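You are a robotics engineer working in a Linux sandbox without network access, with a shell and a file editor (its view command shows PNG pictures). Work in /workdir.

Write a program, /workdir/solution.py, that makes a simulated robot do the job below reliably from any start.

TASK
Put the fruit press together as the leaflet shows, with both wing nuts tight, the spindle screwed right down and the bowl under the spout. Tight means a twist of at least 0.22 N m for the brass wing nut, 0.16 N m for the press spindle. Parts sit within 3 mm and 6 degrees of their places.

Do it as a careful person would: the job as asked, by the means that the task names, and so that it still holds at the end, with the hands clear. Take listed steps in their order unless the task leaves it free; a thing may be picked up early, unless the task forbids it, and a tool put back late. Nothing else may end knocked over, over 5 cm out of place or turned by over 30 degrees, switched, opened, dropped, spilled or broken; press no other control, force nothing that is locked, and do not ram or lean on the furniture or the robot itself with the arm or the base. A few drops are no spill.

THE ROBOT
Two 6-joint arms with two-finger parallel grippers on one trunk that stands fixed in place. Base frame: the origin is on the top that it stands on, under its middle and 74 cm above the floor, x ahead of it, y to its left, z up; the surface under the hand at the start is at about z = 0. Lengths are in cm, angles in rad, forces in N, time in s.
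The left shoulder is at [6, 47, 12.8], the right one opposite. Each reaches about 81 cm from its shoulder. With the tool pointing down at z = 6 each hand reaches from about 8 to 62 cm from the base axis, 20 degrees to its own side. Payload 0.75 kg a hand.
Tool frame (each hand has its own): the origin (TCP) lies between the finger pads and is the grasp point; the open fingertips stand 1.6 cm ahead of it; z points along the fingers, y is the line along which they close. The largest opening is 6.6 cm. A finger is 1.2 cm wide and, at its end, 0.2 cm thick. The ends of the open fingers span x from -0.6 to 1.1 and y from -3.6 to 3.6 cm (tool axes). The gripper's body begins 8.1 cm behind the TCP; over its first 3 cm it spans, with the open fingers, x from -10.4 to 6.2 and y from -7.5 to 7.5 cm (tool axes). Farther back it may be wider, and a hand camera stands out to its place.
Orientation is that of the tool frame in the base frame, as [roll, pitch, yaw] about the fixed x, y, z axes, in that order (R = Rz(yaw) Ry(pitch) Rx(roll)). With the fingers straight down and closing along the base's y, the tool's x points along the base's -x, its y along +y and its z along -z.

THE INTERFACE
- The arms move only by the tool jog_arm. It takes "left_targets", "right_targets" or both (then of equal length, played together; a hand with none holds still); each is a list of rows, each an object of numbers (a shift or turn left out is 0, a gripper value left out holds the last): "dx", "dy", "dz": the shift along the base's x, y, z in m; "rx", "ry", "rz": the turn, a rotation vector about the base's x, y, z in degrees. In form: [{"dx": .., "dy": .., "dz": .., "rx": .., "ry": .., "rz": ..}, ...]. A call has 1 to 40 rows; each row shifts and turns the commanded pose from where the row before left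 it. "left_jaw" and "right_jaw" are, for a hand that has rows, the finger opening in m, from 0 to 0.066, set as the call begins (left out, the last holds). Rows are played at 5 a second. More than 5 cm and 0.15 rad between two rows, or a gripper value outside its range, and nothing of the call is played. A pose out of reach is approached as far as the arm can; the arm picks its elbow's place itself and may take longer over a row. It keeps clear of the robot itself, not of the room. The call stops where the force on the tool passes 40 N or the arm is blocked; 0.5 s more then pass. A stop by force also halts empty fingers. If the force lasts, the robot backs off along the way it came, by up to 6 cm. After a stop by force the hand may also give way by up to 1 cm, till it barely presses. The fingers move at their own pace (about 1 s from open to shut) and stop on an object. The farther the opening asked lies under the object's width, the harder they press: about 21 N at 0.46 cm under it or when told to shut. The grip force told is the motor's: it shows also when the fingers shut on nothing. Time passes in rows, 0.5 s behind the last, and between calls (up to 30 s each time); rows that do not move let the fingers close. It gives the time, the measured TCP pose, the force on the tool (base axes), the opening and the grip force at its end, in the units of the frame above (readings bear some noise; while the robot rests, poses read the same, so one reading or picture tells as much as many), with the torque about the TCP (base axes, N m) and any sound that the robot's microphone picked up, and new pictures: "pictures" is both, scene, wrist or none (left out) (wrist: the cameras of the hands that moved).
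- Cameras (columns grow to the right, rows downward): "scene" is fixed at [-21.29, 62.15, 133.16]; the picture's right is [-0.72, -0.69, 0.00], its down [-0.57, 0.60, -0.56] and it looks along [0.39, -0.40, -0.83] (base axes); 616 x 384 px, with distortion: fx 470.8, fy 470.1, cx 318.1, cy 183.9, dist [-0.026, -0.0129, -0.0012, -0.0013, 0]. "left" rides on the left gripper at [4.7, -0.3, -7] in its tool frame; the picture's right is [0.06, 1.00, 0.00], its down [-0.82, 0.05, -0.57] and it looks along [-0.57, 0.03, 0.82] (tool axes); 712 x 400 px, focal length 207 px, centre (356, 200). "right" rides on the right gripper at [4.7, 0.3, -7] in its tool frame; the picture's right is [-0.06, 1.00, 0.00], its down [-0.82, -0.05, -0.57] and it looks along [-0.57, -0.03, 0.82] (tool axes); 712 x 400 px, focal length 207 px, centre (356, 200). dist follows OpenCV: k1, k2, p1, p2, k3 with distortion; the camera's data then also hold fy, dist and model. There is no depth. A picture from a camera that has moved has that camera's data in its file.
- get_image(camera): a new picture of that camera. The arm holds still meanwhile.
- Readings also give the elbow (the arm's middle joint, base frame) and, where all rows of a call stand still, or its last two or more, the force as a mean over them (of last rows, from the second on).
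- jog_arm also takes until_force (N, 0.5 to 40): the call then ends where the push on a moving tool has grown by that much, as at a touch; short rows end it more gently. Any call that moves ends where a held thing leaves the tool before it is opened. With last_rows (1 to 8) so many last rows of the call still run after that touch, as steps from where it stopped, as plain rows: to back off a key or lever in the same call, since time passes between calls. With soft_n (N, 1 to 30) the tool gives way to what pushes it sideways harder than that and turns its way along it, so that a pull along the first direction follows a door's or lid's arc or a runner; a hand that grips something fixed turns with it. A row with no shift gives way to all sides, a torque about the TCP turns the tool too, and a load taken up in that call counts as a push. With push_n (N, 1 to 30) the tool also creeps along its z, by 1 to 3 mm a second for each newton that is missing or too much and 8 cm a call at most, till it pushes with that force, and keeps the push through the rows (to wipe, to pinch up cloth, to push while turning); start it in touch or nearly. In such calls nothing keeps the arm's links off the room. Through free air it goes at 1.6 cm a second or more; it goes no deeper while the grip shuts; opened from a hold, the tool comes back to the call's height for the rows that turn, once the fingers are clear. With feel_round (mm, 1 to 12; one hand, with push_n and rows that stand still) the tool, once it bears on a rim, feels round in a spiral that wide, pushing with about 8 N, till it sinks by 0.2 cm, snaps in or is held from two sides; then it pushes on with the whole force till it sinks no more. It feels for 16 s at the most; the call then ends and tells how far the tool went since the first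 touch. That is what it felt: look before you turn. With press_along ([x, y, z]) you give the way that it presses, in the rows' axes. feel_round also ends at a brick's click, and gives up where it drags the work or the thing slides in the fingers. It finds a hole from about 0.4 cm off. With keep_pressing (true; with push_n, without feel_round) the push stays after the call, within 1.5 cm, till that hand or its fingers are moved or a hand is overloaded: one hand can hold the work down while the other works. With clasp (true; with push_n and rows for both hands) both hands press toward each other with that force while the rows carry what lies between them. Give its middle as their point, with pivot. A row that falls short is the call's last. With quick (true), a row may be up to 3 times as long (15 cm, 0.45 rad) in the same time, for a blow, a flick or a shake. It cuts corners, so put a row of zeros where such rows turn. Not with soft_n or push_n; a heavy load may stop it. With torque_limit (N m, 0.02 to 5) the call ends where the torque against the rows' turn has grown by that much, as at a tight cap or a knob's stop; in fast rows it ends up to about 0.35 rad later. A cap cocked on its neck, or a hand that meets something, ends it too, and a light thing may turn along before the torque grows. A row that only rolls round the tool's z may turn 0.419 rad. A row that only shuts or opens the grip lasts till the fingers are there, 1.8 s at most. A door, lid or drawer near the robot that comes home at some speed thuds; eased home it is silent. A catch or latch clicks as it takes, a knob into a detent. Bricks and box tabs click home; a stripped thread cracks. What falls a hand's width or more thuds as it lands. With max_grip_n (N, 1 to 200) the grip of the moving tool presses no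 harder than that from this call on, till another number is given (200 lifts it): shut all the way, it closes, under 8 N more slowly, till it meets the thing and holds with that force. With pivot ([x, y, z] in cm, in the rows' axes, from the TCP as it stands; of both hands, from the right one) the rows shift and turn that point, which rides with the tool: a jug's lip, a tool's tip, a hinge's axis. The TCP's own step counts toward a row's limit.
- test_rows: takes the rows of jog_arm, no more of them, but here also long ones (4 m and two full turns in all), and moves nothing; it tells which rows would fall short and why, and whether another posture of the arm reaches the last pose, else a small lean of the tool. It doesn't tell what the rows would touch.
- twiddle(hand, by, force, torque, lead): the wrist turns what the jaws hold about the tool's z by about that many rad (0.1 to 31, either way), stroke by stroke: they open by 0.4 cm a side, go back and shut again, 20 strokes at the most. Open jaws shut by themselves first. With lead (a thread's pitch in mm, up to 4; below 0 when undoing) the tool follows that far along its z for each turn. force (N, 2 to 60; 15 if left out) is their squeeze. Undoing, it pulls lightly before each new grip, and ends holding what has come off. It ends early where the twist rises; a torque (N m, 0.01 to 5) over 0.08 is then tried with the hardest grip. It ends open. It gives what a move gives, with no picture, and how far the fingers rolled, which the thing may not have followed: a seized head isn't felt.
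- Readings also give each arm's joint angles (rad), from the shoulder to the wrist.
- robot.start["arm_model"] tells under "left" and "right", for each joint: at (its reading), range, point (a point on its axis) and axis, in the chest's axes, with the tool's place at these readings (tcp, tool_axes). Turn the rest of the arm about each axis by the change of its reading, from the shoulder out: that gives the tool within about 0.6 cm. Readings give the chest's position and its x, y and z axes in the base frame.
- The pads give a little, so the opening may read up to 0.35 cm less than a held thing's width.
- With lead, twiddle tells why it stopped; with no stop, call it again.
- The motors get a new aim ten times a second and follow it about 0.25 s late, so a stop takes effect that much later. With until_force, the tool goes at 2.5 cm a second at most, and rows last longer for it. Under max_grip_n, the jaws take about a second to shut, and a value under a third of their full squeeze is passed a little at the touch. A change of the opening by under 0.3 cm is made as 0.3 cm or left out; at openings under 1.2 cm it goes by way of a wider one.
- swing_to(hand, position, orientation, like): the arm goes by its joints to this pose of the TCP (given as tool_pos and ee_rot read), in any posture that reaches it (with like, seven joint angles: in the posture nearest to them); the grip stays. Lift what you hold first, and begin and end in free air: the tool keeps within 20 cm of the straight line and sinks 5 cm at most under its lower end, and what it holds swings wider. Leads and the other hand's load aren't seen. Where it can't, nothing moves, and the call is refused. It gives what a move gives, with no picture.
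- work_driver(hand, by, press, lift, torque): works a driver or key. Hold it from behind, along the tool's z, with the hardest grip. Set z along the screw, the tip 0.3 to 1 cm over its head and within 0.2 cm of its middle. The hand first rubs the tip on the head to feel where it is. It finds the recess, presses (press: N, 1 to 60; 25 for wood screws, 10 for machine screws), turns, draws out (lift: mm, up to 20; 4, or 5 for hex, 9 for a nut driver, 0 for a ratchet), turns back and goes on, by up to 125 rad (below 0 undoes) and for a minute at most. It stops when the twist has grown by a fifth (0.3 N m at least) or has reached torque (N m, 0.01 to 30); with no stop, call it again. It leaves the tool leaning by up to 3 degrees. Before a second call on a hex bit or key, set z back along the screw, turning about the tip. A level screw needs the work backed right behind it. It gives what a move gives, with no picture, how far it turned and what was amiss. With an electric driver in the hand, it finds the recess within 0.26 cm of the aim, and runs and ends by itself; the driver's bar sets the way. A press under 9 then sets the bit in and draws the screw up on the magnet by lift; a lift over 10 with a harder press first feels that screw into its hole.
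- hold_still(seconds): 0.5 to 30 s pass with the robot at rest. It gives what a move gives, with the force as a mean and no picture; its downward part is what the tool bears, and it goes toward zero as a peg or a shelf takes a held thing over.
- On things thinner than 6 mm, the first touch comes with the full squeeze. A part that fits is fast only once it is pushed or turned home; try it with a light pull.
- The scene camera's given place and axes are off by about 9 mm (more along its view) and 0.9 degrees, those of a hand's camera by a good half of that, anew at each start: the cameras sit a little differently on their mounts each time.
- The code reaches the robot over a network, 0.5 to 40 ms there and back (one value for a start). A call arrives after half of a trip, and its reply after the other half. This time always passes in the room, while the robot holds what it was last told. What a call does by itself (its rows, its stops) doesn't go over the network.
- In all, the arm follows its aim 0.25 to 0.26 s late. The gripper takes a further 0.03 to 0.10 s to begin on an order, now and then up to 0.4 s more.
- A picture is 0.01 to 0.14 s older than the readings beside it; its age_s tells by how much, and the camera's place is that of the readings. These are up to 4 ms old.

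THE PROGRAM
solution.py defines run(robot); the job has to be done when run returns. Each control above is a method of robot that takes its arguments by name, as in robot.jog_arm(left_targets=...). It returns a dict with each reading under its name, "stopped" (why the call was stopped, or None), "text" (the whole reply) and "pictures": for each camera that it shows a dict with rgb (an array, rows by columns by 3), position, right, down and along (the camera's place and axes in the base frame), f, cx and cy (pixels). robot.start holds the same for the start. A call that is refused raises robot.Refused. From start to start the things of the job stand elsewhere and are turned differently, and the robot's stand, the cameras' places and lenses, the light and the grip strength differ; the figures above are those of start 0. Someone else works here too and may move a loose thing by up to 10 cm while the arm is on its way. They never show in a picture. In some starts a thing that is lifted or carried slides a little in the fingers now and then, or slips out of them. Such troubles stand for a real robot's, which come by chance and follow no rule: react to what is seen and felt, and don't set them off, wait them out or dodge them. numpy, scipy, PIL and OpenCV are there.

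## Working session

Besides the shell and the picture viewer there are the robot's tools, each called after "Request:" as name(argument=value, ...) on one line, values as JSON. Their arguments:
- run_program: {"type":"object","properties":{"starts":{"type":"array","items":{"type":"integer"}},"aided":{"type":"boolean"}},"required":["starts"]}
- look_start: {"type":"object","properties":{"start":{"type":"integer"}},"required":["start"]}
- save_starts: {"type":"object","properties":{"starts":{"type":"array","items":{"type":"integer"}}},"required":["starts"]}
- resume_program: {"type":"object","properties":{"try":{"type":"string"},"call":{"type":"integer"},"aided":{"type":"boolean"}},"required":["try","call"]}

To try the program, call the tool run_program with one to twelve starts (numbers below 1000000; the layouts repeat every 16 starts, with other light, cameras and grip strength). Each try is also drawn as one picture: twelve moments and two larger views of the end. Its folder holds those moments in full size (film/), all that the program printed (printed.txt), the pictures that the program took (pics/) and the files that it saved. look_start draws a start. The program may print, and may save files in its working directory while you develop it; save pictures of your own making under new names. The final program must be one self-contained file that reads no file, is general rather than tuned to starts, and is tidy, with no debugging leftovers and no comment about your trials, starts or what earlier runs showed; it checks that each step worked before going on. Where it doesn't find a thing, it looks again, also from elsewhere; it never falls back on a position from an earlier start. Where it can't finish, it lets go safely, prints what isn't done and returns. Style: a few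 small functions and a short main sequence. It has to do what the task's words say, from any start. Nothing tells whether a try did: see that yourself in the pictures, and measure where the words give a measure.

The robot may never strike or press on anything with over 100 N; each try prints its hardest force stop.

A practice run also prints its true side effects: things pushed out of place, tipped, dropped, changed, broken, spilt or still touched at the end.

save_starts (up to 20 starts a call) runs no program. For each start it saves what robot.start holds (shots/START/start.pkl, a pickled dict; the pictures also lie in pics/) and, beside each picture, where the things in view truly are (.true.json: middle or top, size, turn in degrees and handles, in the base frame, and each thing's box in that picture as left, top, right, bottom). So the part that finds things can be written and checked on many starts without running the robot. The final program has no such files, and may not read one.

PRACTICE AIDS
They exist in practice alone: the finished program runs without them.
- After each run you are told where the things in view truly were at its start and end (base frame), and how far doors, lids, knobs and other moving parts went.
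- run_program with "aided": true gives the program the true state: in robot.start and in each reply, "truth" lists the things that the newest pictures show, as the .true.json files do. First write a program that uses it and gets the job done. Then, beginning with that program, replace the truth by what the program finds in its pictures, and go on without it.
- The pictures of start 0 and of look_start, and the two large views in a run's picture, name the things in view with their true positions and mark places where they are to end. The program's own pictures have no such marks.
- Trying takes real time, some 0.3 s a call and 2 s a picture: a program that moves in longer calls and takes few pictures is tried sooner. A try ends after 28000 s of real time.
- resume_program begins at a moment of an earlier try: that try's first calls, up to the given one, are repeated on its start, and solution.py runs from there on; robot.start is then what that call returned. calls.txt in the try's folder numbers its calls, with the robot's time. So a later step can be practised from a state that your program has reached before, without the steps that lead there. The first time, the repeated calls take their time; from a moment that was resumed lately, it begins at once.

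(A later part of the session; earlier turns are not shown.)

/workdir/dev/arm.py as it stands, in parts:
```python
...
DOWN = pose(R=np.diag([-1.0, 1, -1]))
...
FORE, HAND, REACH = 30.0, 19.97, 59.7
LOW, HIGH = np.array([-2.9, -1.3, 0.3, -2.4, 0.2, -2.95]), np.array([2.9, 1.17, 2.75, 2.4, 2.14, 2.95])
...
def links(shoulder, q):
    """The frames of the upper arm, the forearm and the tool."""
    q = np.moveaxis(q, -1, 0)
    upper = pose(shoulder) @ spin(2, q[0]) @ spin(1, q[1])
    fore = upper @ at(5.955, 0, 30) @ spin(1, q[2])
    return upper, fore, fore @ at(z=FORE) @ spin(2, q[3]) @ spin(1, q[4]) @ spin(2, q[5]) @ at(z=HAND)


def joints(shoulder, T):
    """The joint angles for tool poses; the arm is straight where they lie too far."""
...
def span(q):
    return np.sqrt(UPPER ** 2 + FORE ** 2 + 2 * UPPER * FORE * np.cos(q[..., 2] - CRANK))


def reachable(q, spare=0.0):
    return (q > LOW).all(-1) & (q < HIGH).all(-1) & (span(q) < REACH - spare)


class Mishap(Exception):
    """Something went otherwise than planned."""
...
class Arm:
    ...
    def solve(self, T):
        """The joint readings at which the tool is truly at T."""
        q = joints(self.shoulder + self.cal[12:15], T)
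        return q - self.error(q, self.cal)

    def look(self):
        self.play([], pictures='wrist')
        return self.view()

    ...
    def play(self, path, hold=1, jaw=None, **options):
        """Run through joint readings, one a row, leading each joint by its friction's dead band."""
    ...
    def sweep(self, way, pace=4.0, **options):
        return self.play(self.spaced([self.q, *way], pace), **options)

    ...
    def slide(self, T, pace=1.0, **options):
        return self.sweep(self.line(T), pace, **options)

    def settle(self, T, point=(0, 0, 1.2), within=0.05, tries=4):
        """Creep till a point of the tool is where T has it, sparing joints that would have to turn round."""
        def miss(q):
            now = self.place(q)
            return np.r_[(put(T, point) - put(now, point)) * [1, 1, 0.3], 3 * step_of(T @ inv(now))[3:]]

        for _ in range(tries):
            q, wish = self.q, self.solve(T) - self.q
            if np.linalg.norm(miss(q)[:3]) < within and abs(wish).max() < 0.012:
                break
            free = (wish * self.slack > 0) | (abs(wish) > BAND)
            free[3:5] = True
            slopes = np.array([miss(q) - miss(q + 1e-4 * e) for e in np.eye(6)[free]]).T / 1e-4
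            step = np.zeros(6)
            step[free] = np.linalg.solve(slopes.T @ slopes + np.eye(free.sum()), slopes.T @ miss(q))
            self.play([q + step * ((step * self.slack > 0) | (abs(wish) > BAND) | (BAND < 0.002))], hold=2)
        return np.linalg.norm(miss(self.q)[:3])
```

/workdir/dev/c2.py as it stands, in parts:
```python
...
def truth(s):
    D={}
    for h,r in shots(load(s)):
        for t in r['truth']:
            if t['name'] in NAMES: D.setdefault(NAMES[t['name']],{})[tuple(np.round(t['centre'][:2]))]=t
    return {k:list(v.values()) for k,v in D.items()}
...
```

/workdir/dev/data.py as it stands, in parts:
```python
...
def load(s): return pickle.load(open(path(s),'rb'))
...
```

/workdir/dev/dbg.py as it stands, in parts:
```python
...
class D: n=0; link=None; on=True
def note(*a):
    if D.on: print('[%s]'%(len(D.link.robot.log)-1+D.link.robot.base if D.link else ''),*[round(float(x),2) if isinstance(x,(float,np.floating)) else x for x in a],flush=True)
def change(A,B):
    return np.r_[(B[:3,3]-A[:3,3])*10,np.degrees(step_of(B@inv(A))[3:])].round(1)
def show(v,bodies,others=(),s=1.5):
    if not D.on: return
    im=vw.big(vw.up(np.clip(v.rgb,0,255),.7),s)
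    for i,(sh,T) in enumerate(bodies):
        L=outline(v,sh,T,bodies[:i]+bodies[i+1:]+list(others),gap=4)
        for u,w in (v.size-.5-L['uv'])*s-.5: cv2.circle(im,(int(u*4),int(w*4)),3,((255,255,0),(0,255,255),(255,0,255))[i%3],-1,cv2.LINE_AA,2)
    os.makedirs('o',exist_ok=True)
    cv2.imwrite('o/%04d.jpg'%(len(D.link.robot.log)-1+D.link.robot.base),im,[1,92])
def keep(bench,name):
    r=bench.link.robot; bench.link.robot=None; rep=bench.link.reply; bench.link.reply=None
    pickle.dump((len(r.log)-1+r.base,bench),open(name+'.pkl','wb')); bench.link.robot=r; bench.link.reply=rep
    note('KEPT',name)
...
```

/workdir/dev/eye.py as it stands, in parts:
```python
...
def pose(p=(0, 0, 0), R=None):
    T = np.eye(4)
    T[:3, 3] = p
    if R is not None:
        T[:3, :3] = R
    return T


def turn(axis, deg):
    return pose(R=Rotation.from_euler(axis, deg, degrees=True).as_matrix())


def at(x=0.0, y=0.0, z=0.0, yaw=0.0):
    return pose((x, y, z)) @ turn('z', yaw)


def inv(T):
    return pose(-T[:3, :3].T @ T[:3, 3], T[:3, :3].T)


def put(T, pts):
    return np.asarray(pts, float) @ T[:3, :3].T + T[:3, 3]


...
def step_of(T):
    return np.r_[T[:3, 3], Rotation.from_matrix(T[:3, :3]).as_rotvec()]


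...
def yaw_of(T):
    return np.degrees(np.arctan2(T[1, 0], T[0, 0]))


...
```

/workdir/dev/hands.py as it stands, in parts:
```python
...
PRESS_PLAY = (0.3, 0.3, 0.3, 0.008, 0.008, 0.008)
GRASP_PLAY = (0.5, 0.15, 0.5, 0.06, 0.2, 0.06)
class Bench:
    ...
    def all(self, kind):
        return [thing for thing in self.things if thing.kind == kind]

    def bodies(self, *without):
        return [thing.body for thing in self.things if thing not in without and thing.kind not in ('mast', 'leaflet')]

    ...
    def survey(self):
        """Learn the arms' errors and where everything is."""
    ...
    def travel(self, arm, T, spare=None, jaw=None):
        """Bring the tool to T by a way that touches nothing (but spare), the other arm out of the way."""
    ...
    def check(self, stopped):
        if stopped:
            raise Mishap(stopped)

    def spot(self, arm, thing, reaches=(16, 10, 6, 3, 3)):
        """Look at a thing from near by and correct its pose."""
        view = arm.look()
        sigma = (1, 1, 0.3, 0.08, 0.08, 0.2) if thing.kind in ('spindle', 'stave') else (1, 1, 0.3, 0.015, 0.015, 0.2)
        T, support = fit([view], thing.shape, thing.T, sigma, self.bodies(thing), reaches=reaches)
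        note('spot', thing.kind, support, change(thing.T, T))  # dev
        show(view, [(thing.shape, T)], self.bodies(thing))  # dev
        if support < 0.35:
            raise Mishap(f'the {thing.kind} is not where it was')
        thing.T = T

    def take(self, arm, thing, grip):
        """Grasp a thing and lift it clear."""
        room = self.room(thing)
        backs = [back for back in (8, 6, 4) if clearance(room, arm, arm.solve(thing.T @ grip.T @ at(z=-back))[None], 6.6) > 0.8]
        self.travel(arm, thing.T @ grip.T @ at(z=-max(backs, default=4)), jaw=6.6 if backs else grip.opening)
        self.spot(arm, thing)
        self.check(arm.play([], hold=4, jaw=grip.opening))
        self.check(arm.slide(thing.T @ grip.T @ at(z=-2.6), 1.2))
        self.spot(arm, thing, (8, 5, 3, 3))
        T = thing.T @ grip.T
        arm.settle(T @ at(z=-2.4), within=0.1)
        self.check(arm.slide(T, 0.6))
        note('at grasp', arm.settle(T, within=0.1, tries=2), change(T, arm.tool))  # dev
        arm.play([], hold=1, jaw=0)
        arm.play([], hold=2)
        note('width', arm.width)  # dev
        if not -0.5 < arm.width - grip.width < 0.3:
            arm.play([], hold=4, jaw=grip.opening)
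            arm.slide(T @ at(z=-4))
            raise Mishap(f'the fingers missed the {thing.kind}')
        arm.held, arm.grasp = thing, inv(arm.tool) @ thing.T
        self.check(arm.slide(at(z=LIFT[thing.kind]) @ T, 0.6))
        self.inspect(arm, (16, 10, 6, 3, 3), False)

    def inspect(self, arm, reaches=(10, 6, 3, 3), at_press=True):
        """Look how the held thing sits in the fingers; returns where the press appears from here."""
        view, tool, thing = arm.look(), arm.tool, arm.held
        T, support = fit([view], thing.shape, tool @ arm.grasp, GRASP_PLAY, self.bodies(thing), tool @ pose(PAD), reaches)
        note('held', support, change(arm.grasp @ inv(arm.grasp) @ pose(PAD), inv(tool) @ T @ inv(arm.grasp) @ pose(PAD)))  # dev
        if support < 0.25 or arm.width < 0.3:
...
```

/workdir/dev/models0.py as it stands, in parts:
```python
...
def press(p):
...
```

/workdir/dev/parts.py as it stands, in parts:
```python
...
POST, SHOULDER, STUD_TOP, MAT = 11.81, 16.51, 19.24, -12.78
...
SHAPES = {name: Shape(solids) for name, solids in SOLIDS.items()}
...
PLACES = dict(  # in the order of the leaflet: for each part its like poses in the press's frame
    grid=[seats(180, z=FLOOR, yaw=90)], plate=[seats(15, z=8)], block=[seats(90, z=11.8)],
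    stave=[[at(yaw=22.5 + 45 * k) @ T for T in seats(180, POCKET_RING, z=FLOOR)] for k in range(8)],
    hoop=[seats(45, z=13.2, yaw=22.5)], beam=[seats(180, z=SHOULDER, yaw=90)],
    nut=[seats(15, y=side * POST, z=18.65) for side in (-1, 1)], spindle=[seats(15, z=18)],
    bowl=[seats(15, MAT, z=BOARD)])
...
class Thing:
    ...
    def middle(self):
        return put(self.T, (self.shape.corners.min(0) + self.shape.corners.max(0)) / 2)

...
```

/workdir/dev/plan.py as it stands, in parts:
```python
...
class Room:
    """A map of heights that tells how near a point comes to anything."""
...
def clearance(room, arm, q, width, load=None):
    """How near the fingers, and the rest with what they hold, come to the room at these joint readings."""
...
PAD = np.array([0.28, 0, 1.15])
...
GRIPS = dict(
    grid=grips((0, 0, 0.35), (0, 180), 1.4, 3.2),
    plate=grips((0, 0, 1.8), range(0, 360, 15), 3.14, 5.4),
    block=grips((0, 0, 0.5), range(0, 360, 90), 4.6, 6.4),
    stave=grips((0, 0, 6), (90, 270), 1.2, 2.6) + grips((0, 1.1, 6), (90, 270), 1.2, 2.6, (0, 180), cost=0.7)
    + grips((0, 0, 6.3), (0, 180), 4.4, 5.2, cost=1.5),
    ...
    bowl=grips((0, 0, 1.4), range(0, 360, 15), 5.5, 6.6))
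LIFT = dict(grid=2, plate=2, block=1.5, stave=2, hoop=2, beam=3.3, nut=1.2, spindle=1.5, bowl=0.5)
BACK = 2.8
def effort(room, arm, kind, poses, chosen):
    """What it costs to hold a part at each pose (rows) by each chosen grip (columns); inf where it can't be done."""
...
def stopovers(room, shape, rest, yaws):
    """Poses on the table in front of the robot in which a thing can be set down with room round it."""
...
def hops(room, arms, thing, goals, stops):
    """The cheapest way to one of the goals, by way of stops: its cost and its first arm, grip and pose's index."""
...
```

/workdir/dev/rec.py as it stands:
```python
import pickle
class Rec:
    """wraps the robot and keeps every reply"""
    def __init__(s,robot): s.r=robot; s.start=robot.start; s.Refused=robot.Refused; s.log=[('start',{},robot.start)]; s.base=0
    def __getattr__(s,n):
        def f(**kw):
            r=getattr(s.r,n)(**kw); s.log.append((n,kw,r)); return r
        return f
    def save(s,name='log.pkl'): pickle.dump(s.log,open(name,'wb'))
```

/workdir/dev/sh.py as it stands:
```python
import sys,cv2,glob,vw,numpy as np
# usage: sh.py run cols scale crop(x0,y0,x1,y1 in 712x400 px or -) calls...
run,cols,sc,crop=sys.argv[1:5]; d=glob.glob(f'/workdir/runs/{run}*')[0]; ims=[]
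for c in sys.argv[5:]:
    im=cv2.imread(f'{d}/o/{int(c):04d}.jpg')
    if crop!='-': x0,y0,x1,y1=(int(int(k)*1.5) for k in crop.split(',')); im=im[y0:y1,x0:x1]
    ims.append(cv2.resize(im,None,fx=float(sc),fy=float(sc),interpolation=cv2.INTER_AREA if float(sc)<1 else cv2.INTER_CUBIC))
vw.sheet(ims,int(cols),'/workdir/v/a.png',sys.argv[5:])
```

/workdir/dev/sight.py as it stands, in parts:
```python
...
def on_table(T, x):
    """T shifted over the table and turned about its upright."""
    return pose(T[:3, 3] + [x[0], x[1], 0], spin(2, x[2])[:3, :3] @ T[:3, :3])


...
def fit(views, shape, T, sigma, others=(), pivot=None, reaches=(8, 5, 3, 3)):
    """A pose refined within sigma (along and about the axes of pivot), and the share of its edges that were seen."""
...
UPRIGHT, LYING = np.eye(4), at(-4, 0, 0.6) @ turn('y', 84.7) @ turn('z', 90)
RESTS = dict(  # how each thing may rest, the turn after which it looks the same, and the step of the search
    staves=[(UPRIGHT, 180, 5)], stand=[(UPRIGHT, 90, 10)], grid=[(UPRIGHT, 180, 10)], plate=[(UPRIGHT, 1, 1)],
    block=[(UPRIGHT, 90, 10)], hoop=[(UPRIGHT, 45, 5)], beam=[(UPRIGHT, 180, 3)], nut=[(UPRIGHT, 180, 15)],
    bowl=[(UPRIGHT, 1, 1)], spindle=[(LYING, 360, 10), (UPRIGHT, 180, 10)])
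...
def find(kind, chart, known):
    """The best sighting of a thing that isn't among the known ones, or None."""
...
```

```bash
cd /workdir/dev; python - <<'EOF'
s=open('hands.py').read()
a=s.index("    def spot(")
s=s[:a]+'''    def spot(self, arm, thing, reaches=(16, 10, 6, 3, 3)):
        """Look at a thing from near by and correct its pose; returns how it appears from here."""
        view = arm.look()
        lean = 0.06 if thing.kind in ('spindle', 'stave') or thing.middle[2] > 5 else 0.01
        T, support = fit([view], thing.shape, thing.T, (1, 1, 0.15, lean, lean, 0.2), self.bodies(thing), reaches=reaches)
        note('spot', thing.kind, support, change(thing.T, T))  # dev
        show(view, [(thing.shape, T)], self.bodies(thing))  # dev
        if support < 0.35:
            raise Mishap(f'the {thing.kind} is not where it was')
        thing.T = on_table(thing.T, [*(T - thing.T)[:2, 3], step_of(T @ inv(thing.T))[5]])
        return T

    def take(self, arm, thing, grip):
        """Grasp a thing and lift it clear."""
        starts = [thing.T @ grip.T @ at(z=-back) for back in (8, 6, 4, BACK)]
        q = arm.solve(np.array(starts))
        roomy = reachable(q) & (clearance(self.room(), arm, q, 6.6) > 0.8)
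        self.travel(arm, starts[roomy.argmax() if roomy.any() else -1], jaw=6.6 if roomy.any() else grip.opening)
        T = self.spot(arm, thing) @ grip.T
        self.check(arm.slide(T @ at(z=-BACK), 1.2, jaw=grip.opening, hold=3))
        T = self.spot(arm, thing, (8, 5, 3, 3)) @ grip.T
        arm.settle(T @ at(z=0.2 - BACK), within=0.1)
        self.check(arm.slide(T @ at(z=-0.4), 0.6))
        note('at grasp', arm.settle(T, within=0.1, tries=3), change(T, arm.tool))  # dev
        arm.play([], hold=1, jaw=0)
        arm.play([], hold=2)
        note('width', arm.width)  # dev
        if not -0.5 < arm.width - grip.width < 0.3:
            arm.play([], hold=4, jaw=grip.opening)
            arm.slide(T @ at(z=-BACK))
            raise Mishap(f'the fingers missed the {thing.kind}')
        arm.held, arm.grasp = thing, inv(arm.tool) @ T @ inv(grip.T)
        self.check(arm.slide(at(z=LIFT[thing.kind]) @ T, 0.6))
        self.inspect(arm, (16, 10, 6, 3, 3), False)

    def inspect(self, arm, reaches=(10, 6, 3, 3), at_press=True):
        """Look how the held thing sits in the fingers; returns where the press appears from here."""
        view, tool, thing = arm.look(), arm.tool, arm.held
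        T, support = fit([view], thing.shape, tool @ arm.grasp, GRASP_PLAY, self.bodies(thing), tool @ pose(PAD), reaches)
        note('held', support, change(pose(PAD), inv(tool) @ T @ inv(arm.grasp) @ pose(PAD)))  # dev
        if support < 0.25 or arm.width < 0.3:
            show(view, [(thing.shape, T)], self.bodies(thing))  # dev
            raise Mishap(f'the {thing.kind} is not in the fingers as it should be')
        arm.grasp, thing.T = inv(tool) @ T, T
        seen = self.sight_press(view) if at_press else UPRIGHT
        show(view, [(thing.shape, T)] + [(self.press.shape, seen)] * at_press, self.bodies(thing, self.press))  # dev
        return seen

    def sight_press(self, view):
        T, support = fit([view], self.press.shape, self.press.T, PRESS_PLAY, self.bodies(self.press),
                         self.press.T @ at(z=10), (10, 6, 3, 3))
        note('press', support, change(self.press.T @ at(z=10), T @ at(z=10)))  # dev
        return T if support > 0.3 else self.press.T

    def hover(self, arm, goal, at_press=True):
        """Line the held thing up with a pose in the press's frame; returns where the press appears."""
        for _ in range(3):
            seen = self.inspect(arm, at_press=at_press)
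            T, foot = seen @ goal @ inv(arm.grasp), arm.grasp[:3, 3]
            if not reachable(arm.solve(T), -0.5):
                raise Mishap('out of reach')
            far = np.linalg.norm(put(arm.tool, foot) - put(T, foot))
            if far > 0.3:
                self.check(arm.slide(T, 0.5))
            left = arm.settle(T, foot, lever=max(3, arm.held.shape.corners[:, 0].max()))
            note('hover', far, left, change(T @ arm.grasp, arm.tool @ arm.grasp))  # dev
            if far < 0.5:
                break
        return seen

    def lower(self, arm, T, heights):
        """Bring the held thing straight down to T by way of these heights over it; False if it sticks."""
        for height in heights:
            self.check(arm.slide(at(z=height) @ T @ inv(arm.grasp), 0.3))
            note('lower', height, change(T, arm.tool @ arm.grasp), self.link.reply[arm.name + '_force'])  # dev
            if (arm.tool @ arm.grasp)[2, 3] - T[2, 3] > max(height, 0) + 0.35:
                return False
        return True

    def release(self, arm, opening):
        """Open the fingers and draw them back."""
        arm.held.T, arm.held = arm.tool @ arm.grasp, None
        arm.play([], hold=5, jaw=opening)
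        self.check(arm.slide(arm.tool @ at(z=-BACK), 0.7))

    def set_down(self, arm, T, opening):
        """Put the held thing on the table."""
        thing = arm.held
        self.travel(arm, at(z=1.5) @ T @ inv(arm.grasp))
        self.hover(arm, at(z=0.5) @ T, False)
        self.lower(arm, T, [-0.1])
        self.release(arm, opening)
        thing.T = T
        self.spot(arm, thing)

    def measure(self, arm, thing, play=(0.4, 0.4, 0.4, 0.06, 0.06, 0.1)):
        """Look at a thing on the press; returns its pose in the press's frame."""
        view = arm.look()
        seen = self.sight_press(view)
        T, support = fit([view], thing.shape, seen @ inv(self.press.T) @ thing.T, play, self.bodies(thing), reaches=(12, 8, 5, 3, 3))
        note('measure', thing.kind, support, (inv(seen) @ T)[:3, 3], yaw_of(inv(seen) @ T), np.degrees(np.arccos(T[2, 2])), truth(thing, self.press))  # dev
        show(view, [(thing.shape, T), (self.press.shape, seen)], self.bodies(thing, self.press))  # dev
        if support < 0.3:
            raise Mishap(f'the {thing.kind} is not where it was put')
        thing.T = self.press.T @ inv(seen) @ T
        return inv(seen) @ T
'''
open('hands.py','w').write(s)
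s=open('arm.py').read()
s=s.replace("within=0.05, tries=4)","within=0.05, tries=4, lever=3)").replace("3 * step_of(T @ inv(now))[3:]]","step_of(T @ inv(now))[3:] * [3, 3, lever]]")
open('arm.py','w').write(s)
s=open('plan.py').read()
s=s.replace("stave=2, hoop=2","stave=3, hoop=2")
open('plan.py','w').write(s)
s=open('dbg.py').read()
s+='''def truth(thing,press=None):
    L=D.link.reply.get('truth') or []
    L=[t for t in L if thing.kind in t['name']]
    if not L: return ''
    t=min(L,key=lambda t:np.linalg.norm(np.array(t['centre'])-thing.middle))
    return 'TRUE',t['centre'],t['yaw'],t['tilt'],t['foot_top_z']
'''
open('dbg.py','w').write(s)
EOF
cat > job.py <<'EOF'
from hands import *

# ---------------------------------------------------------------- the job

ENTRY = dict(grid=1.4, plate=0, block=0, stave=1.4, hoop=1.2, beam=2.75, nut=0.6, spindle=0.7, bowl=0)
SHORT = dict(hoop=0.5)
PECKS = ((0, 0), (0, 0), (0.1, 0), (-0.1, 0), (0, 0.1), (0, -0.1), (0.18, 0), (-0.18, 0), (0, 0.18), (0, -0.18))
Thread = namedtuple('Thread', 'seat pitch hub fork depth torque')
THREADS = dict(nut=Thread(17.86, 0.125, 0.92, 0.9, 0.55, 0.22), spindle=Thread(14.2, 0.4, 1.07, 6.3, 1.3, 0.16))


def seat(bench, arm, goal, opening):
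    """Put the held part in its place on the press."""
    kind = arm.held.kind
    entry, short = ENTRY[kind], SHORT.get(kind, 0)
    above = at(-2.8, 0, 0.6) @ goal if kind == 'bowl' else at(z=max(LIFT[kind], entry + 0.8)) @ goal
    bench.travel(arm, bench.press.T @ above @ inv(arm.grasp))
    if kind in ('stave', 'bowl'):
        bench.hover(arm, above)
    for x, y in PECKS:
        seen = bench.hover(arm, goal @ at(x, y, entry + 0.35))
        heights = [entry - 0.6] * (entry - short > 1) + [short or -0.15]
        if bench.lower(arm, seen @ goal @ at(x, y), heights):
            return bench.release(arm, opening)
        bench.check(arm.slide(at(z=0.9) @ arm.tool, 0.4))
    raise Mishap(f'the {kind} does not go in')


def plan(bench, thing, place, relays=True):
    """The cost, arm, grip and goal of a part's next move, and whether that goal is on the press."""
    room = bench.room(thing)
    goals, stops = [bench.press.T @ at(z=SHORT.get(thing.kind, 0)) @ T for T in place], []
    cost, arm, grip, k = hops(room, bench.arms, thing, goals, stops)
    if cost > 8 and relays:
        rest, period, _ = RESTS[thing.kind][0]
        stops = stopovers(room, thing.shape, rest, range(0, max(period, 15), 15))
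        cost, arm, grip, k = hops(room, bench.arms, thing, goals, stops)
    return cost, arm, grip, [*place, *stops][k], k < len(place)


def install(bench, kind, place):
    thing = min((t for t in bench.all(kind) if not t.placed), key=lambda t: plan(bench, t, place, False)[0])
    while not thing.placed:
        cost, arm, grip, goal, last = plan(bench, thing, place)
        note('PLAN', kind, cost, arm.name, grip.width, grip.T[:3, 2], goal[:3, 3], last)  # dev
        if cost == np.inf:
            raise Mishap(f'the {kind} is out of reach')
        bench.take(arm, thing, grip)
        if last:
            seat(bench, arm, goal, grip.opening)
            bench.measure(arm, thing)
            thing.placed = True
        else:
            bench.set_down(arm, goal, grip.opening)
    return thing


def hardest_first(bench, kind):
    """The places of a kind, those first that are the hardest to get at once the others are filled."""
    def cost(place):
        filled = [(SHAPES[kind], bench.press.T @ other[0]) for other in PLACES[kind] if other is not place]
        room = Room([thing.body for thing in bench.things if thing.kind != kind] + filled, bench.extent)
        return min((effort(room, arm, kind, [bench.press.T @ T for T in place], GRIPS[kind])
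                    + [grip.cost for grip in GRIPS[kind]]).min() for arm in bench.arms)

    return sorted(PLACES[kind], key=cost, reverse=True) if len(PLACES[kind]) > 1 else PLACES[kind]


def fork(arm, thing):
    """The tool pose, as upright as the reach allows, with the open fingers astride a screwed part, and its tilt."""
    thread = THREADS[thing.kind]
    away = np.degrees(np.arctan2(*(thing.T[:3, 3] - arm.shoulder)[1::-1]))
    for tilt in range(0, 34, 2):
        rise = max(0, 1.4 * np.sin(np.radians(tilt)) + thread.depth - thread.fork + 0.35)
        centre = pose(put(thing.T, (0, 0, thread.fork + rise))) @ turn('z', away) @ turn('y', -tilt)
        tools = np.array([centre @ turn('z', yaw_of(thing.T) - away + flip) @ DOWN @ at(z=thread.depth - 1.54)
                          for flip in (0, 180)])
        q = arm.solve(tools @ at(z=-BACK))
        if span(q).max() < REACH - 0.5:
            return tools[np.where(q[:, 5] > LOW[5], q[:, 5], 9).argmin()], tilt
    return None, np.inf


def screw(bench, thing):
    """Turn a nut or the spindle down, half a turn a stroke, till it is tight."""
    thread = THREADS[thing.kind]
    arm = min(bench.arms, key=lambda arm: fork(arm, thing)[1])
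    axis = bench.press.T @ at(*(inv(bench.press.T) @ thing.T)[:2, 3].round(0) * [0, POST / 12])
    limit = 0.2
    for stroke in range(45):
        T, tilt = fork(arm, thing)
        opening = 2 * thread.hub + 0.3 + 1.7 * thread.depth * np.tan(np.radians(tilt))
        if stroke == 0:
            bench.travel(arm, T @ at(z=-BACK), jaw=opening + 1)
        else:
            bench.check(arm.sweep([arm.solve(T @ at(z=-BACK))]))
        found = bench.measure(arm, thing, (0.05, 0.05, 0.4, 0.01, 0.01, 0.3))
        thing.T = axis @ at(z=found[2, 3], yaw=yaw_of(found))
        T, tilt = fork(arm, thing)
        arm.slide(T @ at(z=0.3 - BACK))
        arm.settle(T @ at(z=0.3 - BACK), within=0.15, tries=2)
        bench.check(arm.slide(T @ at(z=-0.3), 0.7))
        arm.settle(T, within=0.15, tries=2)
        arm.play([], hold=2, jaw=opening)
        start = arm.q
        end = np.r_[start[:5], min(start[5] + np.radians(225), 2.85)]
        note('fork', tilt, change(T, arm.tool), np.degrees(start[5]))  # dev
        stopped = arm.sweep([end], torque_limit=limit)
        r = bench.link.reply
        note('turned', np.degrees(arm.q[5] - start[5]), change(T, arm.tool)[:3], r[arm.name + '_force'], r[arm.name + '_ft_torque'], stopped, arm.width)  # dev
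        if stopped:
            for _ in range(D.extra):
                arm.play([arm.q + [0, 0, 0, 0, 0, .08]], hold=2); r = bench.link.reply
                note('more', np.degrees(arm.q[5] - start[5]), change(T, arm.tool)[:3], r[arm.name + '_force'], r[arm.name + '_ft_torque'], r['stopped'], arm.width, r.get('sound'), [k for k in r if 'ound' in k or 'hear' in k])  # dev
            arm.aim = links(arm.shoulder, np.r_[joints(arm.shoulder, arm.aim)])[2]
        turned = max(0, np.degrees(arm.q[5] - start[5]) - 45)
        back = joints(arm.shoulder, arm.aim)[5] - arm.q[5]
        arm.sweep([arm.q - [0, 0, 0, 0, 0, 0.3 + back]], jaw=opening + 1)
        bench.check(arm.slide(arm.tool @ at(z=-BACK)))
        thing.T = thing.T @ at(z=-thread.pitch * turned / 360, yaw=-turned)
        if stopped:
            bench.measure(arm, thing, (0.05, 0.05, 0.4, 0.01, 0.01, 0.3))
            return
EOF
python - <<'EOF'
s=open('/workdir/dev/sight.py').read()
s=s.replace("staves=[(UPRIGHT, 180, 5)], ","staves=[(UPRIGHT, 180, 5)], stave=[(UPRIGHT, 180, 10)],\n    ")
open('/workdir/dev/sight.py','w').write(s)
EOF
cat > exp.py <<'EOF'
from job import *
from rec import Rec
import traceback
def run(robot):
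    robot=Rec(robot); b=Bench(robot); D.link=b.link; D.extra=0
    try:
        b.survey(); keep(b,'surveyed')
        for kind in PLACES:
            for i,place in enumerate(hardest_first(b,kind)):
                thing=install(b,kind,place); keep(b,kind+str(i))
                if kind in THREADS: screw(b,thing); keep(b,kind+str(i)+'t')
    except Exception: traceback.print_exc(file=__import__('sys').stdout); note(b.link.reply['text'][:300])
    print('\n'*3+' '*2000)
EOF
python -c "import job"
```

```text
(no output)
```

Request:
run_program(starts=[13], aided=true)

```text
start 13: the program ran to its end; ended at 88 s after 33 calls; force stops 1, the hardest at 46 N; side effects: none; picture: runs/015_start13/film.png
truly, at the start (base frame, cm): press stave middle [42.1, 40.6, 4.6], turned -119.0 degrees; press stave middle [40.1, 37.1, 4.6], turned -119.0 degrees; press stave middle [38.1, 33.6, 4.6], turned -119.0 degrees; press stave middle [36.2, 30.1, 4.6], turned -119.0 degrees; press stave middle [47.8, 37.4, 4.6], turned -119.0 degrees; press stave middle [45.9, 33.9, 4.6], turned -119.0 degrees; press stave middle [43.9, 30.4, 4.6], turned -119.0 degrees; press stave middle [41.9, 26.9, 4.6], turned -119.0 degrees; press hoop middle [47.6, 56.7, 0.9], turned 171.0 degrees; drain grid middle [25.0, 58.7, 0.8], turned 137.0 degrees; pressing plate middle [54.5, 10.4, 1.9], turned 13.0 degrees; packing block middle [10.8, -23.3, 1.2], turned 42.0 degrees; cross beam middle [39.7, -24.5, 1.1], turned -87.0 degrees; cider bowl middle [7.6, -8.6, 1.7], turned -169.0 degrees; brass wing nut middle [17.8, -27.7, 1.1], turned -72.0 degrees; brass wing nut middle [21.0, -51.7, 1.1], turned -162.0 degrees
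truly, at the end (base frame, cm): press stave middle [42.1, 40.6, 4.6], turned -119.0 degrees; press stave middle [40.1, 37.1, 4.6], turned -119.0 degrees; press stave middle [38.1, 33.6, 4.6], turned -119.0 degrees; press stave middle [36.2, 30.1, 4.6], turned -119.0 degrees; press stave middle [47.8, 37.4, 4.6], turned -119.0 degrees; press stave middle [45.9, 33.9, 4.6], turned -119.0 degrees; press stave middle [43.9, 30.4, 4.6], turned -119.0 degrees; press stave middle [41.9, 26.9, 4.6], turned -119.0 degrees; press hoop middle [47.6, 56.7, 0.9], turned 171.0 degrees; drain grid middle [24.7, 58.4, 0.8], turned 137.0 degrees; pressing plate middle [54.5, 10.4, 1.9], turned 13.0 degrees; packing block middle [10.8, -23.3, 1.2], turned 42.0 degrees; cross beam middle [39.7, -24.5, 1.1], turned -87.0 degrees; cider bowl middle [7.6, -8.6, 1.7], turned -169.0 degrees; brass wing nut middle [17.8, -27.7, 1.1], turned -72.0 degrees; brass wing nut middle [21.0, -51.7, 1.1], turned -162.0 degrees
ng, grip)
    ~~~~~~~~~~^^^^^^^^^^^^^^^^^^
  File "/workdir/dev/hands.py", line 124, in take
    raise Mishap(f'the fingers missed the {thing.kind}')
arm.Mishap: the fingers missed the grid
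[33] t: 87.7
left_tool_pos: [25.38, 59.18, 4.75]
left_ee_rot: [3.115, 0.149, 2.396]
left_force: [-0.5, -0.2, -2.2]
left_ft_torque: [0.05, -0.09, -0.04]
left_gripper_width: 3.2
left_finger_force: 0.1
left_joint angles: [-0.684, -0.246, 0.0, 2.496, 0.188, 0.853, -1.55]
left_elbow: [4.81, 45.99, 43.42]
righ
```

```bash
cd /workdir; head -30 runs/015_start13/printed.txt | cut -c1-200; ls runs/015_start13/o; cd dev; python sh.py 015 2 0.75 - $(ls ../runs/015_start13/o | cut -c1-4)
```

```text
[18] KEPT surveyed
[18] PLAN grid 4.01 left 1.4 [-0.14  0.   -0.99] [0.  0.  6.4] True
[18] travel left [3.1] 9
[20] spot grid 0.57 [ 1.9 -1.2 -2.3  0.1  0.  -0. ]
[22] spot grid 0.56 [-0.1 -0.7 -2.1  0.1  0.1 -0. ]
[29] at grasp 0.1 [-0.2 -1.   0.5  0.1 -0.   0.2]
[31] width 2.3
Traceback (most recent call last):
  File "/workdir/dev/exp.py", line 10, in run
    thing=install(b,kind,place); keep(b,kind+str(i))
  File "/workdir/dev/job.py", line 48, in install
    bench.take(arm, thing, grip)
    ~~~~~~~~~~^^^^^^^^^^^^^^^^^^
  File "/workdir/dev/hands.py", line 124, in take
    raise Mishap(f'the fingers missed the {thing.kind}')
arm.Mishap: the fingers missed the grid
[33] t: 87.7
left_tool_pos: [25.38, 59.18, 4.75]
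left_ee_rot: [3.115, 0.149, 2.396]
left_force: [-0.5, -0.2, -2.2]
left_ft_torque: [0.05, -0.09, -0.04]
left_gripper_width: 3.2
left_finger_force: 0.1
left_joint angles: [-0.684, -0.246, 0.0, 2.496, 0.188, 0.853, -1.55]
left_elbow: [4.81, 45.99, 43.42]
righ



                                                                                                                                                                                                        
0020.jpg
0022.jpg
```

View /workdir/v/a.png

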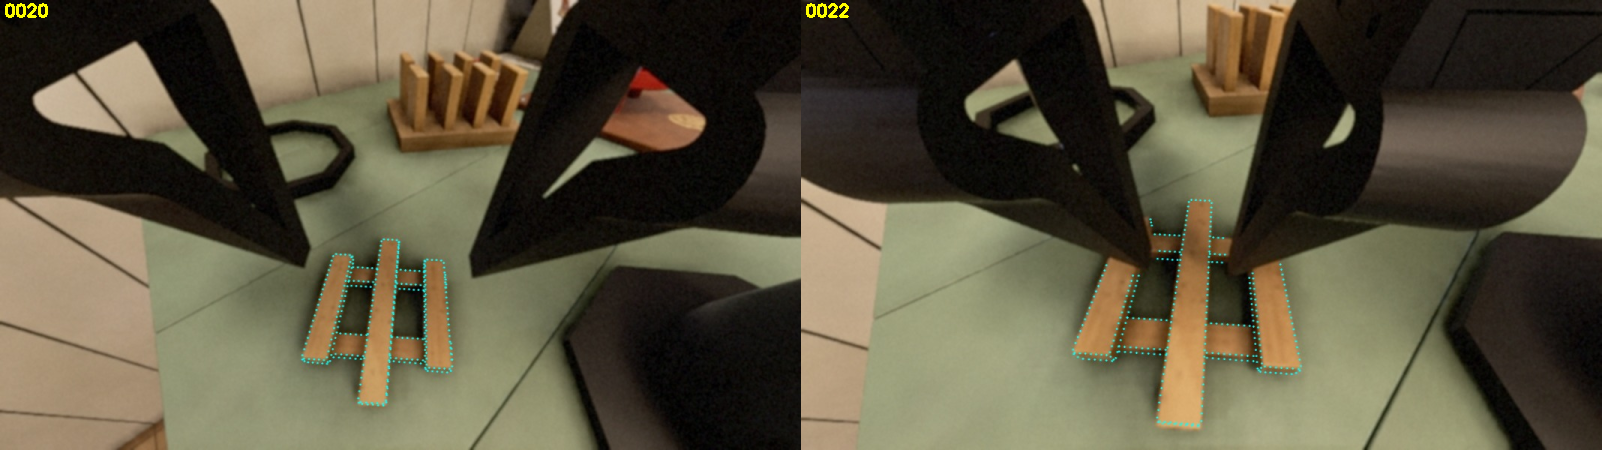

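```bash
cd /workdir/dev; cat > rec.py <<'EOF'
import pickle
class Rec:
    """wraps the robot and keeps every reply"""
    def __init__(s,robot): s.r=robot; s.start=robot.start; s.Refused=robot.Refused; s.log=[('start',{},robot.start)]; s.base=0
    def __getattr__(s,n):
        def f(**kw):
            r=getattr(s.r,n)(**kw); s.log.append((n,kw,{k:v for k,v in r.items() if k!='pictures'}))
            if r.get('stopped') or 'ound' in r['text'] or 'heard' in r['text']: print('[%d] !!'%(len(s.log)-1+s.base),repr(r['text'][:r['text'].find('t: ')][:300]),r.get('stopped'),[l for l in r['text'].split('\n') if 'ound' in l or 'hear' in l])
            return r
        return f
    def save(s,name='log.pkl'): pickle.dump((s.base,s.log[1:]),open(name,'wb'))
EOF
cat > lg.py <<'EOF'
import sys,pickle,glob,numpy as np
np.set_printoptions(precision=2,suppress=True,linewidth=220)
base,log=pickle.load(open(glob.glob(f'/workdir/runs/{sys.argv[1]}*')[0]+'/log.pkl','rb'))
for i,(n,kw,r) in enumerate(log,base+1):
    if int(sys.argv[2])<=i<=int(sys.argv[3]):
        h='left' if 'left_targets' in kw else 'right'; rows=kw.get(h+'_targets',[])
        print(i,r['t'],h[0],len(rows),np.sum([[100*w.get(k,0) for k in('dx','dy','dz')] for w in rows],0),kw.get(h+'_jaw'),r[h+'_tool_pos'],r[h+'_force'],r[h+'_ft_torque'],r[h+'_gripper_width'],r[h+'_finger_force'],r['stopped'])
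EOF
sed -i "s/    print('\\\\n'\*3+' '\*2000)/    robot.save(); print(' '*2000+'.')/" exp.py; tail -3 exp.py
```

```text
                if kind in THREADS: screw(b,thing); keep(b,kind+str(i)+'t')
    except Exception: traceback.print_exc(file=__import__('sys').stdout); note(b.link.reply['text'][:300])
    robot.save(); print(' '*2000+'.')
```

Request:
run_program(starts=[13], aided=true)

```text
start 13: the program ran to its end; ended at 990 s after 603 calls; force stops 0; side effects: press beam is still touched; picture: runs/016_start13/film.png
truly, at the start (base frame, cm): press stave middle [42.1, 40.6, 4.6], turned -119.0 degrees; press stave middle [40.1, 37.1, 4.6], turned -119.0 degrees; press stave middle [38.1, 33.6, 4.6], turned -119.0 degrees; press stave middle [36.2, 30.1, 4.6], turned -119.0 degrees; press stave middle [47.8, 37.4, 4.6], turned -119.0 degrees; press stave middle [45.9, 33.9, 4.6], turned -119.0 degrees; press stave middle [43.9, 30.4, 4.6], turned -119.0 degrees; press stave middle [41.9, 26.9, 4.6], turned -119.0 degrees; press hoop middle [47.6, 56.7, 0.9], turned 171.0 degrees; drain grid middle [25.0, 58.7, 0.8], turned 137.0 degrees; pressing plate middle [54.5, 10.4, 1.9], turned 13.0 degrees; packing block middle [10.8, -23.3, 1.2], turned 42.0 degrees; cross beam middle [39.7, -24.5, 1.1], turned -87.0 degrees; cider bowl middle [7.6, -8.6, 1.7], turned -169.0 degrees; brass wing nut middle [17.8, -27.7, 1.1], turned -72.0 degrees; brass wing nut middle [21.0, -51.7, 1.1], turned -162.0 degrees
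truly, at the end (base frame, cm): press stave middle [33.5, -1.3, 10.4], turned 112.0 degrees; press stave middle [24.8, 2.4, 10.4], turned -157.0 degrees; press stave middle [28.4, 11.3, 10.4], turned -66.0 degrees; press stave middle [37.3, 7.6, 10.4], turned -157.0 degrees; press stave middle [28.4, -1.2, 10.4], turned -112.0 degrees; press stave middle [33.6, 11.3, 10.4], turned -113.0 degrees; press stave middle [24.7, 7.6, 10.4], turned 158.0 degrees; press stave middle [37.3, 2.4, 10.4], turned 158.0 degrees; press hoop middle [31.2, 5.1, 13.9], turned 158.0 degrees; pressing plate middle [31.0, 5.0, 9.9], turned 16.0 degrees; packing block middle [31.0, 5.0, 13.0], turned 1.0 degrees; cross beam middle [30.7, 3.9, 20.7], turned 90.0 degrees; cider bowl middle [7.6, -8.6, 1.7], turned -169.0 degrees; brass wing nut middle [17.8, -27.7, 1.1], turned -72.0 degrees; brass wing nut middle [21.0, -51.7, 1.1], turned -162.0 degrees; press spindle middle [37.6, -50.0, 1.1], turned -117.0 degrees
goal, grip.opening)
    ~~~~^^^^^^^^^^^^^^^^^^^^^^^^^^^^^^^^
  File "/workdir/dev/job.py", line 26, in seat
    raise Mishap(f'the {kind} does not go in')
arm.Mishap: the beam does not go in
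[603] t: 989.9
left_tool_pos: [23.65, 49.08, 30.04]
left_ee_rot: [-3.138, 0.035, 3.138]
left_force: [0.0, 0.4, -1.0]
left_ft_torque: [-0.02, 0.0, -0.01]
left_gripper_width: 2.81
left_finger_force: 0.0
left_joint angles: [-0.126, -0.583, 0.0, 1.854, 0.007, 1.84, -0.127]
left_elbow: [-5.5, 45.59, 41.11]
rig
                                                                                                                                                                                                                                                                                                                                                                                                                                                                                                                                                                                                                                                                                                                                                                                                                                                                                                                                                                                                                                                                                                                                                                                                                                                                                                                                                                                                                                                                                                                                                                                                                                                                                                                                                                                                                                                                                                                                                                                                                                                                                .
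```

```bash
cd /workdir/dev; head -12 ../runs/016_start13/printed.txt | cut -c1-300;  python lg.py 016 19 36
```

```text
[18] KEPT surveyed
[18] PLAN grid 4.01 left 1.4 [-0.14  0.   -0.99] [0.  0.  6.4] True
[18] travel left [3.1] 9
[20] spot grid 0.58 [ 1.3 -1.3 -2.1  0.   0.1  0. ]
[22] spot grid 0.57 [-0.4 -0.7 -2.   0.1  0.1  0.1]
[27] at grasp 0.14 [-0.4 -1.2  0.7 -0.3 -0.1  0. ]
[29] width 1.27
[31] held 0.59 [-0.2 -1.3 -0.3  0.5 -0.2 -0.2]
[31] travel left [1.4, 3.1, 2.7, 0.8] 33
[33] held 0.57 [ 0.  -0.1 -0.3 -0.3 -0.3 -0.1]
[33] press 0.59 [ 0.1 -0.6 -0.1  0.1  0.3 -0. ]
[34] hover 0.43 0.05 [-0.3  0.4 -0.3  0.1  0.1 -0.2]
19 64.7 l 10 [  0.52  10.28 -20.62] 0.066 [24.08, 59.22, 9.75] [1.1, -0.1, 1.9] [0.01, 0.07, 0.0] 6.6 0.1 None
20 65.5 l 1 [0 0 0] None [24.07, 59.22, 9.74] [1.1, 0.4, 1.2] [-0.02, 0.07, -0.01] 6.6 0.1 None
21 68.0 l 10 [ 0.94 -0.37 -5.28] 0.032 [25.05, 59.23, 4.59] [-0.4, 0.6, 1.5] [-0.05, 0.04, -0.01] 3.2 0.0 None
22 68.8 l 1 [0 0 0] None [25.04, 59.21, 4.58] [0.2, 0.1, 1.5] [-0.02, 0.03, 0.02] 3.2 0.1 None
23 70.0 l 3 [-0.05 -0.23 -0.29] None [24.93, 59.02, 4.25] [1.2, 1.9, 0.3] [0.0, 0.05, -0.07] 3.2 0.2 None
24 71.9 l 7 [ 0.24 -0.22 -2.13] None [25.21, 58.59, 2.15] [-0.8, 0.3, 2.2] [-0.01, 0.05, -0.09] 3.2 0.1 None
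25 73.0 l 3 [-0.07  0.36 -0.44] None [25.24, 58.65, 1.78] [-0.2, -1.3, 8.2] [-0.1, 0.17, 0.01] 3.21 0.4 None
26 74.2 l 3 [ 0.04  0.13 -0.08] None [25.24, 58.66, 1.77] [-3.4, -4.2, 16.6] [-0.1, 0.18, 0.11] 3.22 0.6 None
27 75.3 l 3 [ 0.04  0.12 -0.07] None [25.24, 58.66, 1.77] [-3.4, -6.2, 18.6] [-0.08, 0.26, -0.07] 3.22 0.5 None
28 76.4 l 1 [0 0 0] 0.0 [25.19, 58.69, 1.76] [-4.7, -5.7, 23.1] [-0.05, 0.21, -0.05] 1.27 33.4 None
29 77.4 l 2 [0 0 0] None [25.19, 58.69, 1.76] [-3.6, -6.6, 21.9] [-0.07, 0.23, -0.06] 1.27 33.1 None
30 79.3 l 7 [0.68 0.5  2.63] None [25.52, 59.15, 3.39] [0.2, -0.4, -3.2] [0.04, -0.05, -0.01] 1.27 33.4 None
31 80.0 l 1 [0 0 0] None [25.53, 59.17, 3.4] [0.5, -0.4, -2.5] [0.01, -0.04, -0.01] 1.27 33.5 None
32 89.8 l 34 [  4.67 -55.06   6.23] None [30.77, 4.9, 9.92] [0.2, -0.8, 1.2] [0.01, 0.02, 0.02] 1.27 33.3 None
33 90.5 l 1 [0 0 0] None [30.76, 4.91, 9.9] [0.6, -0.3, 1.3] [0.03, 0.02, 0.04] 1.27 33.4 None
34 91.6 l 2 [ 0.28 -0.53  0.82] None [30.82, 4.73, 10.23] [-2.4, 3.9, -1.4] [-0.05, -0.08, -0.06] 1.27 32.8 None
35 93.5 l 7 [-0.2   0.29 -1.43] None [30.89, 4.53, 9.29] [1.3, -0.1, 1.4] [0.02, 0.06, 0.02] 1.27 33.1 None
36 95.5 l 7 [ 0.29  0.38 -1.15] None [30.81, 4.68, 8.33] [0.0, -0.3, 4.3] [0.15, -0.07, -0.02] 1.27 33.0 None
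```

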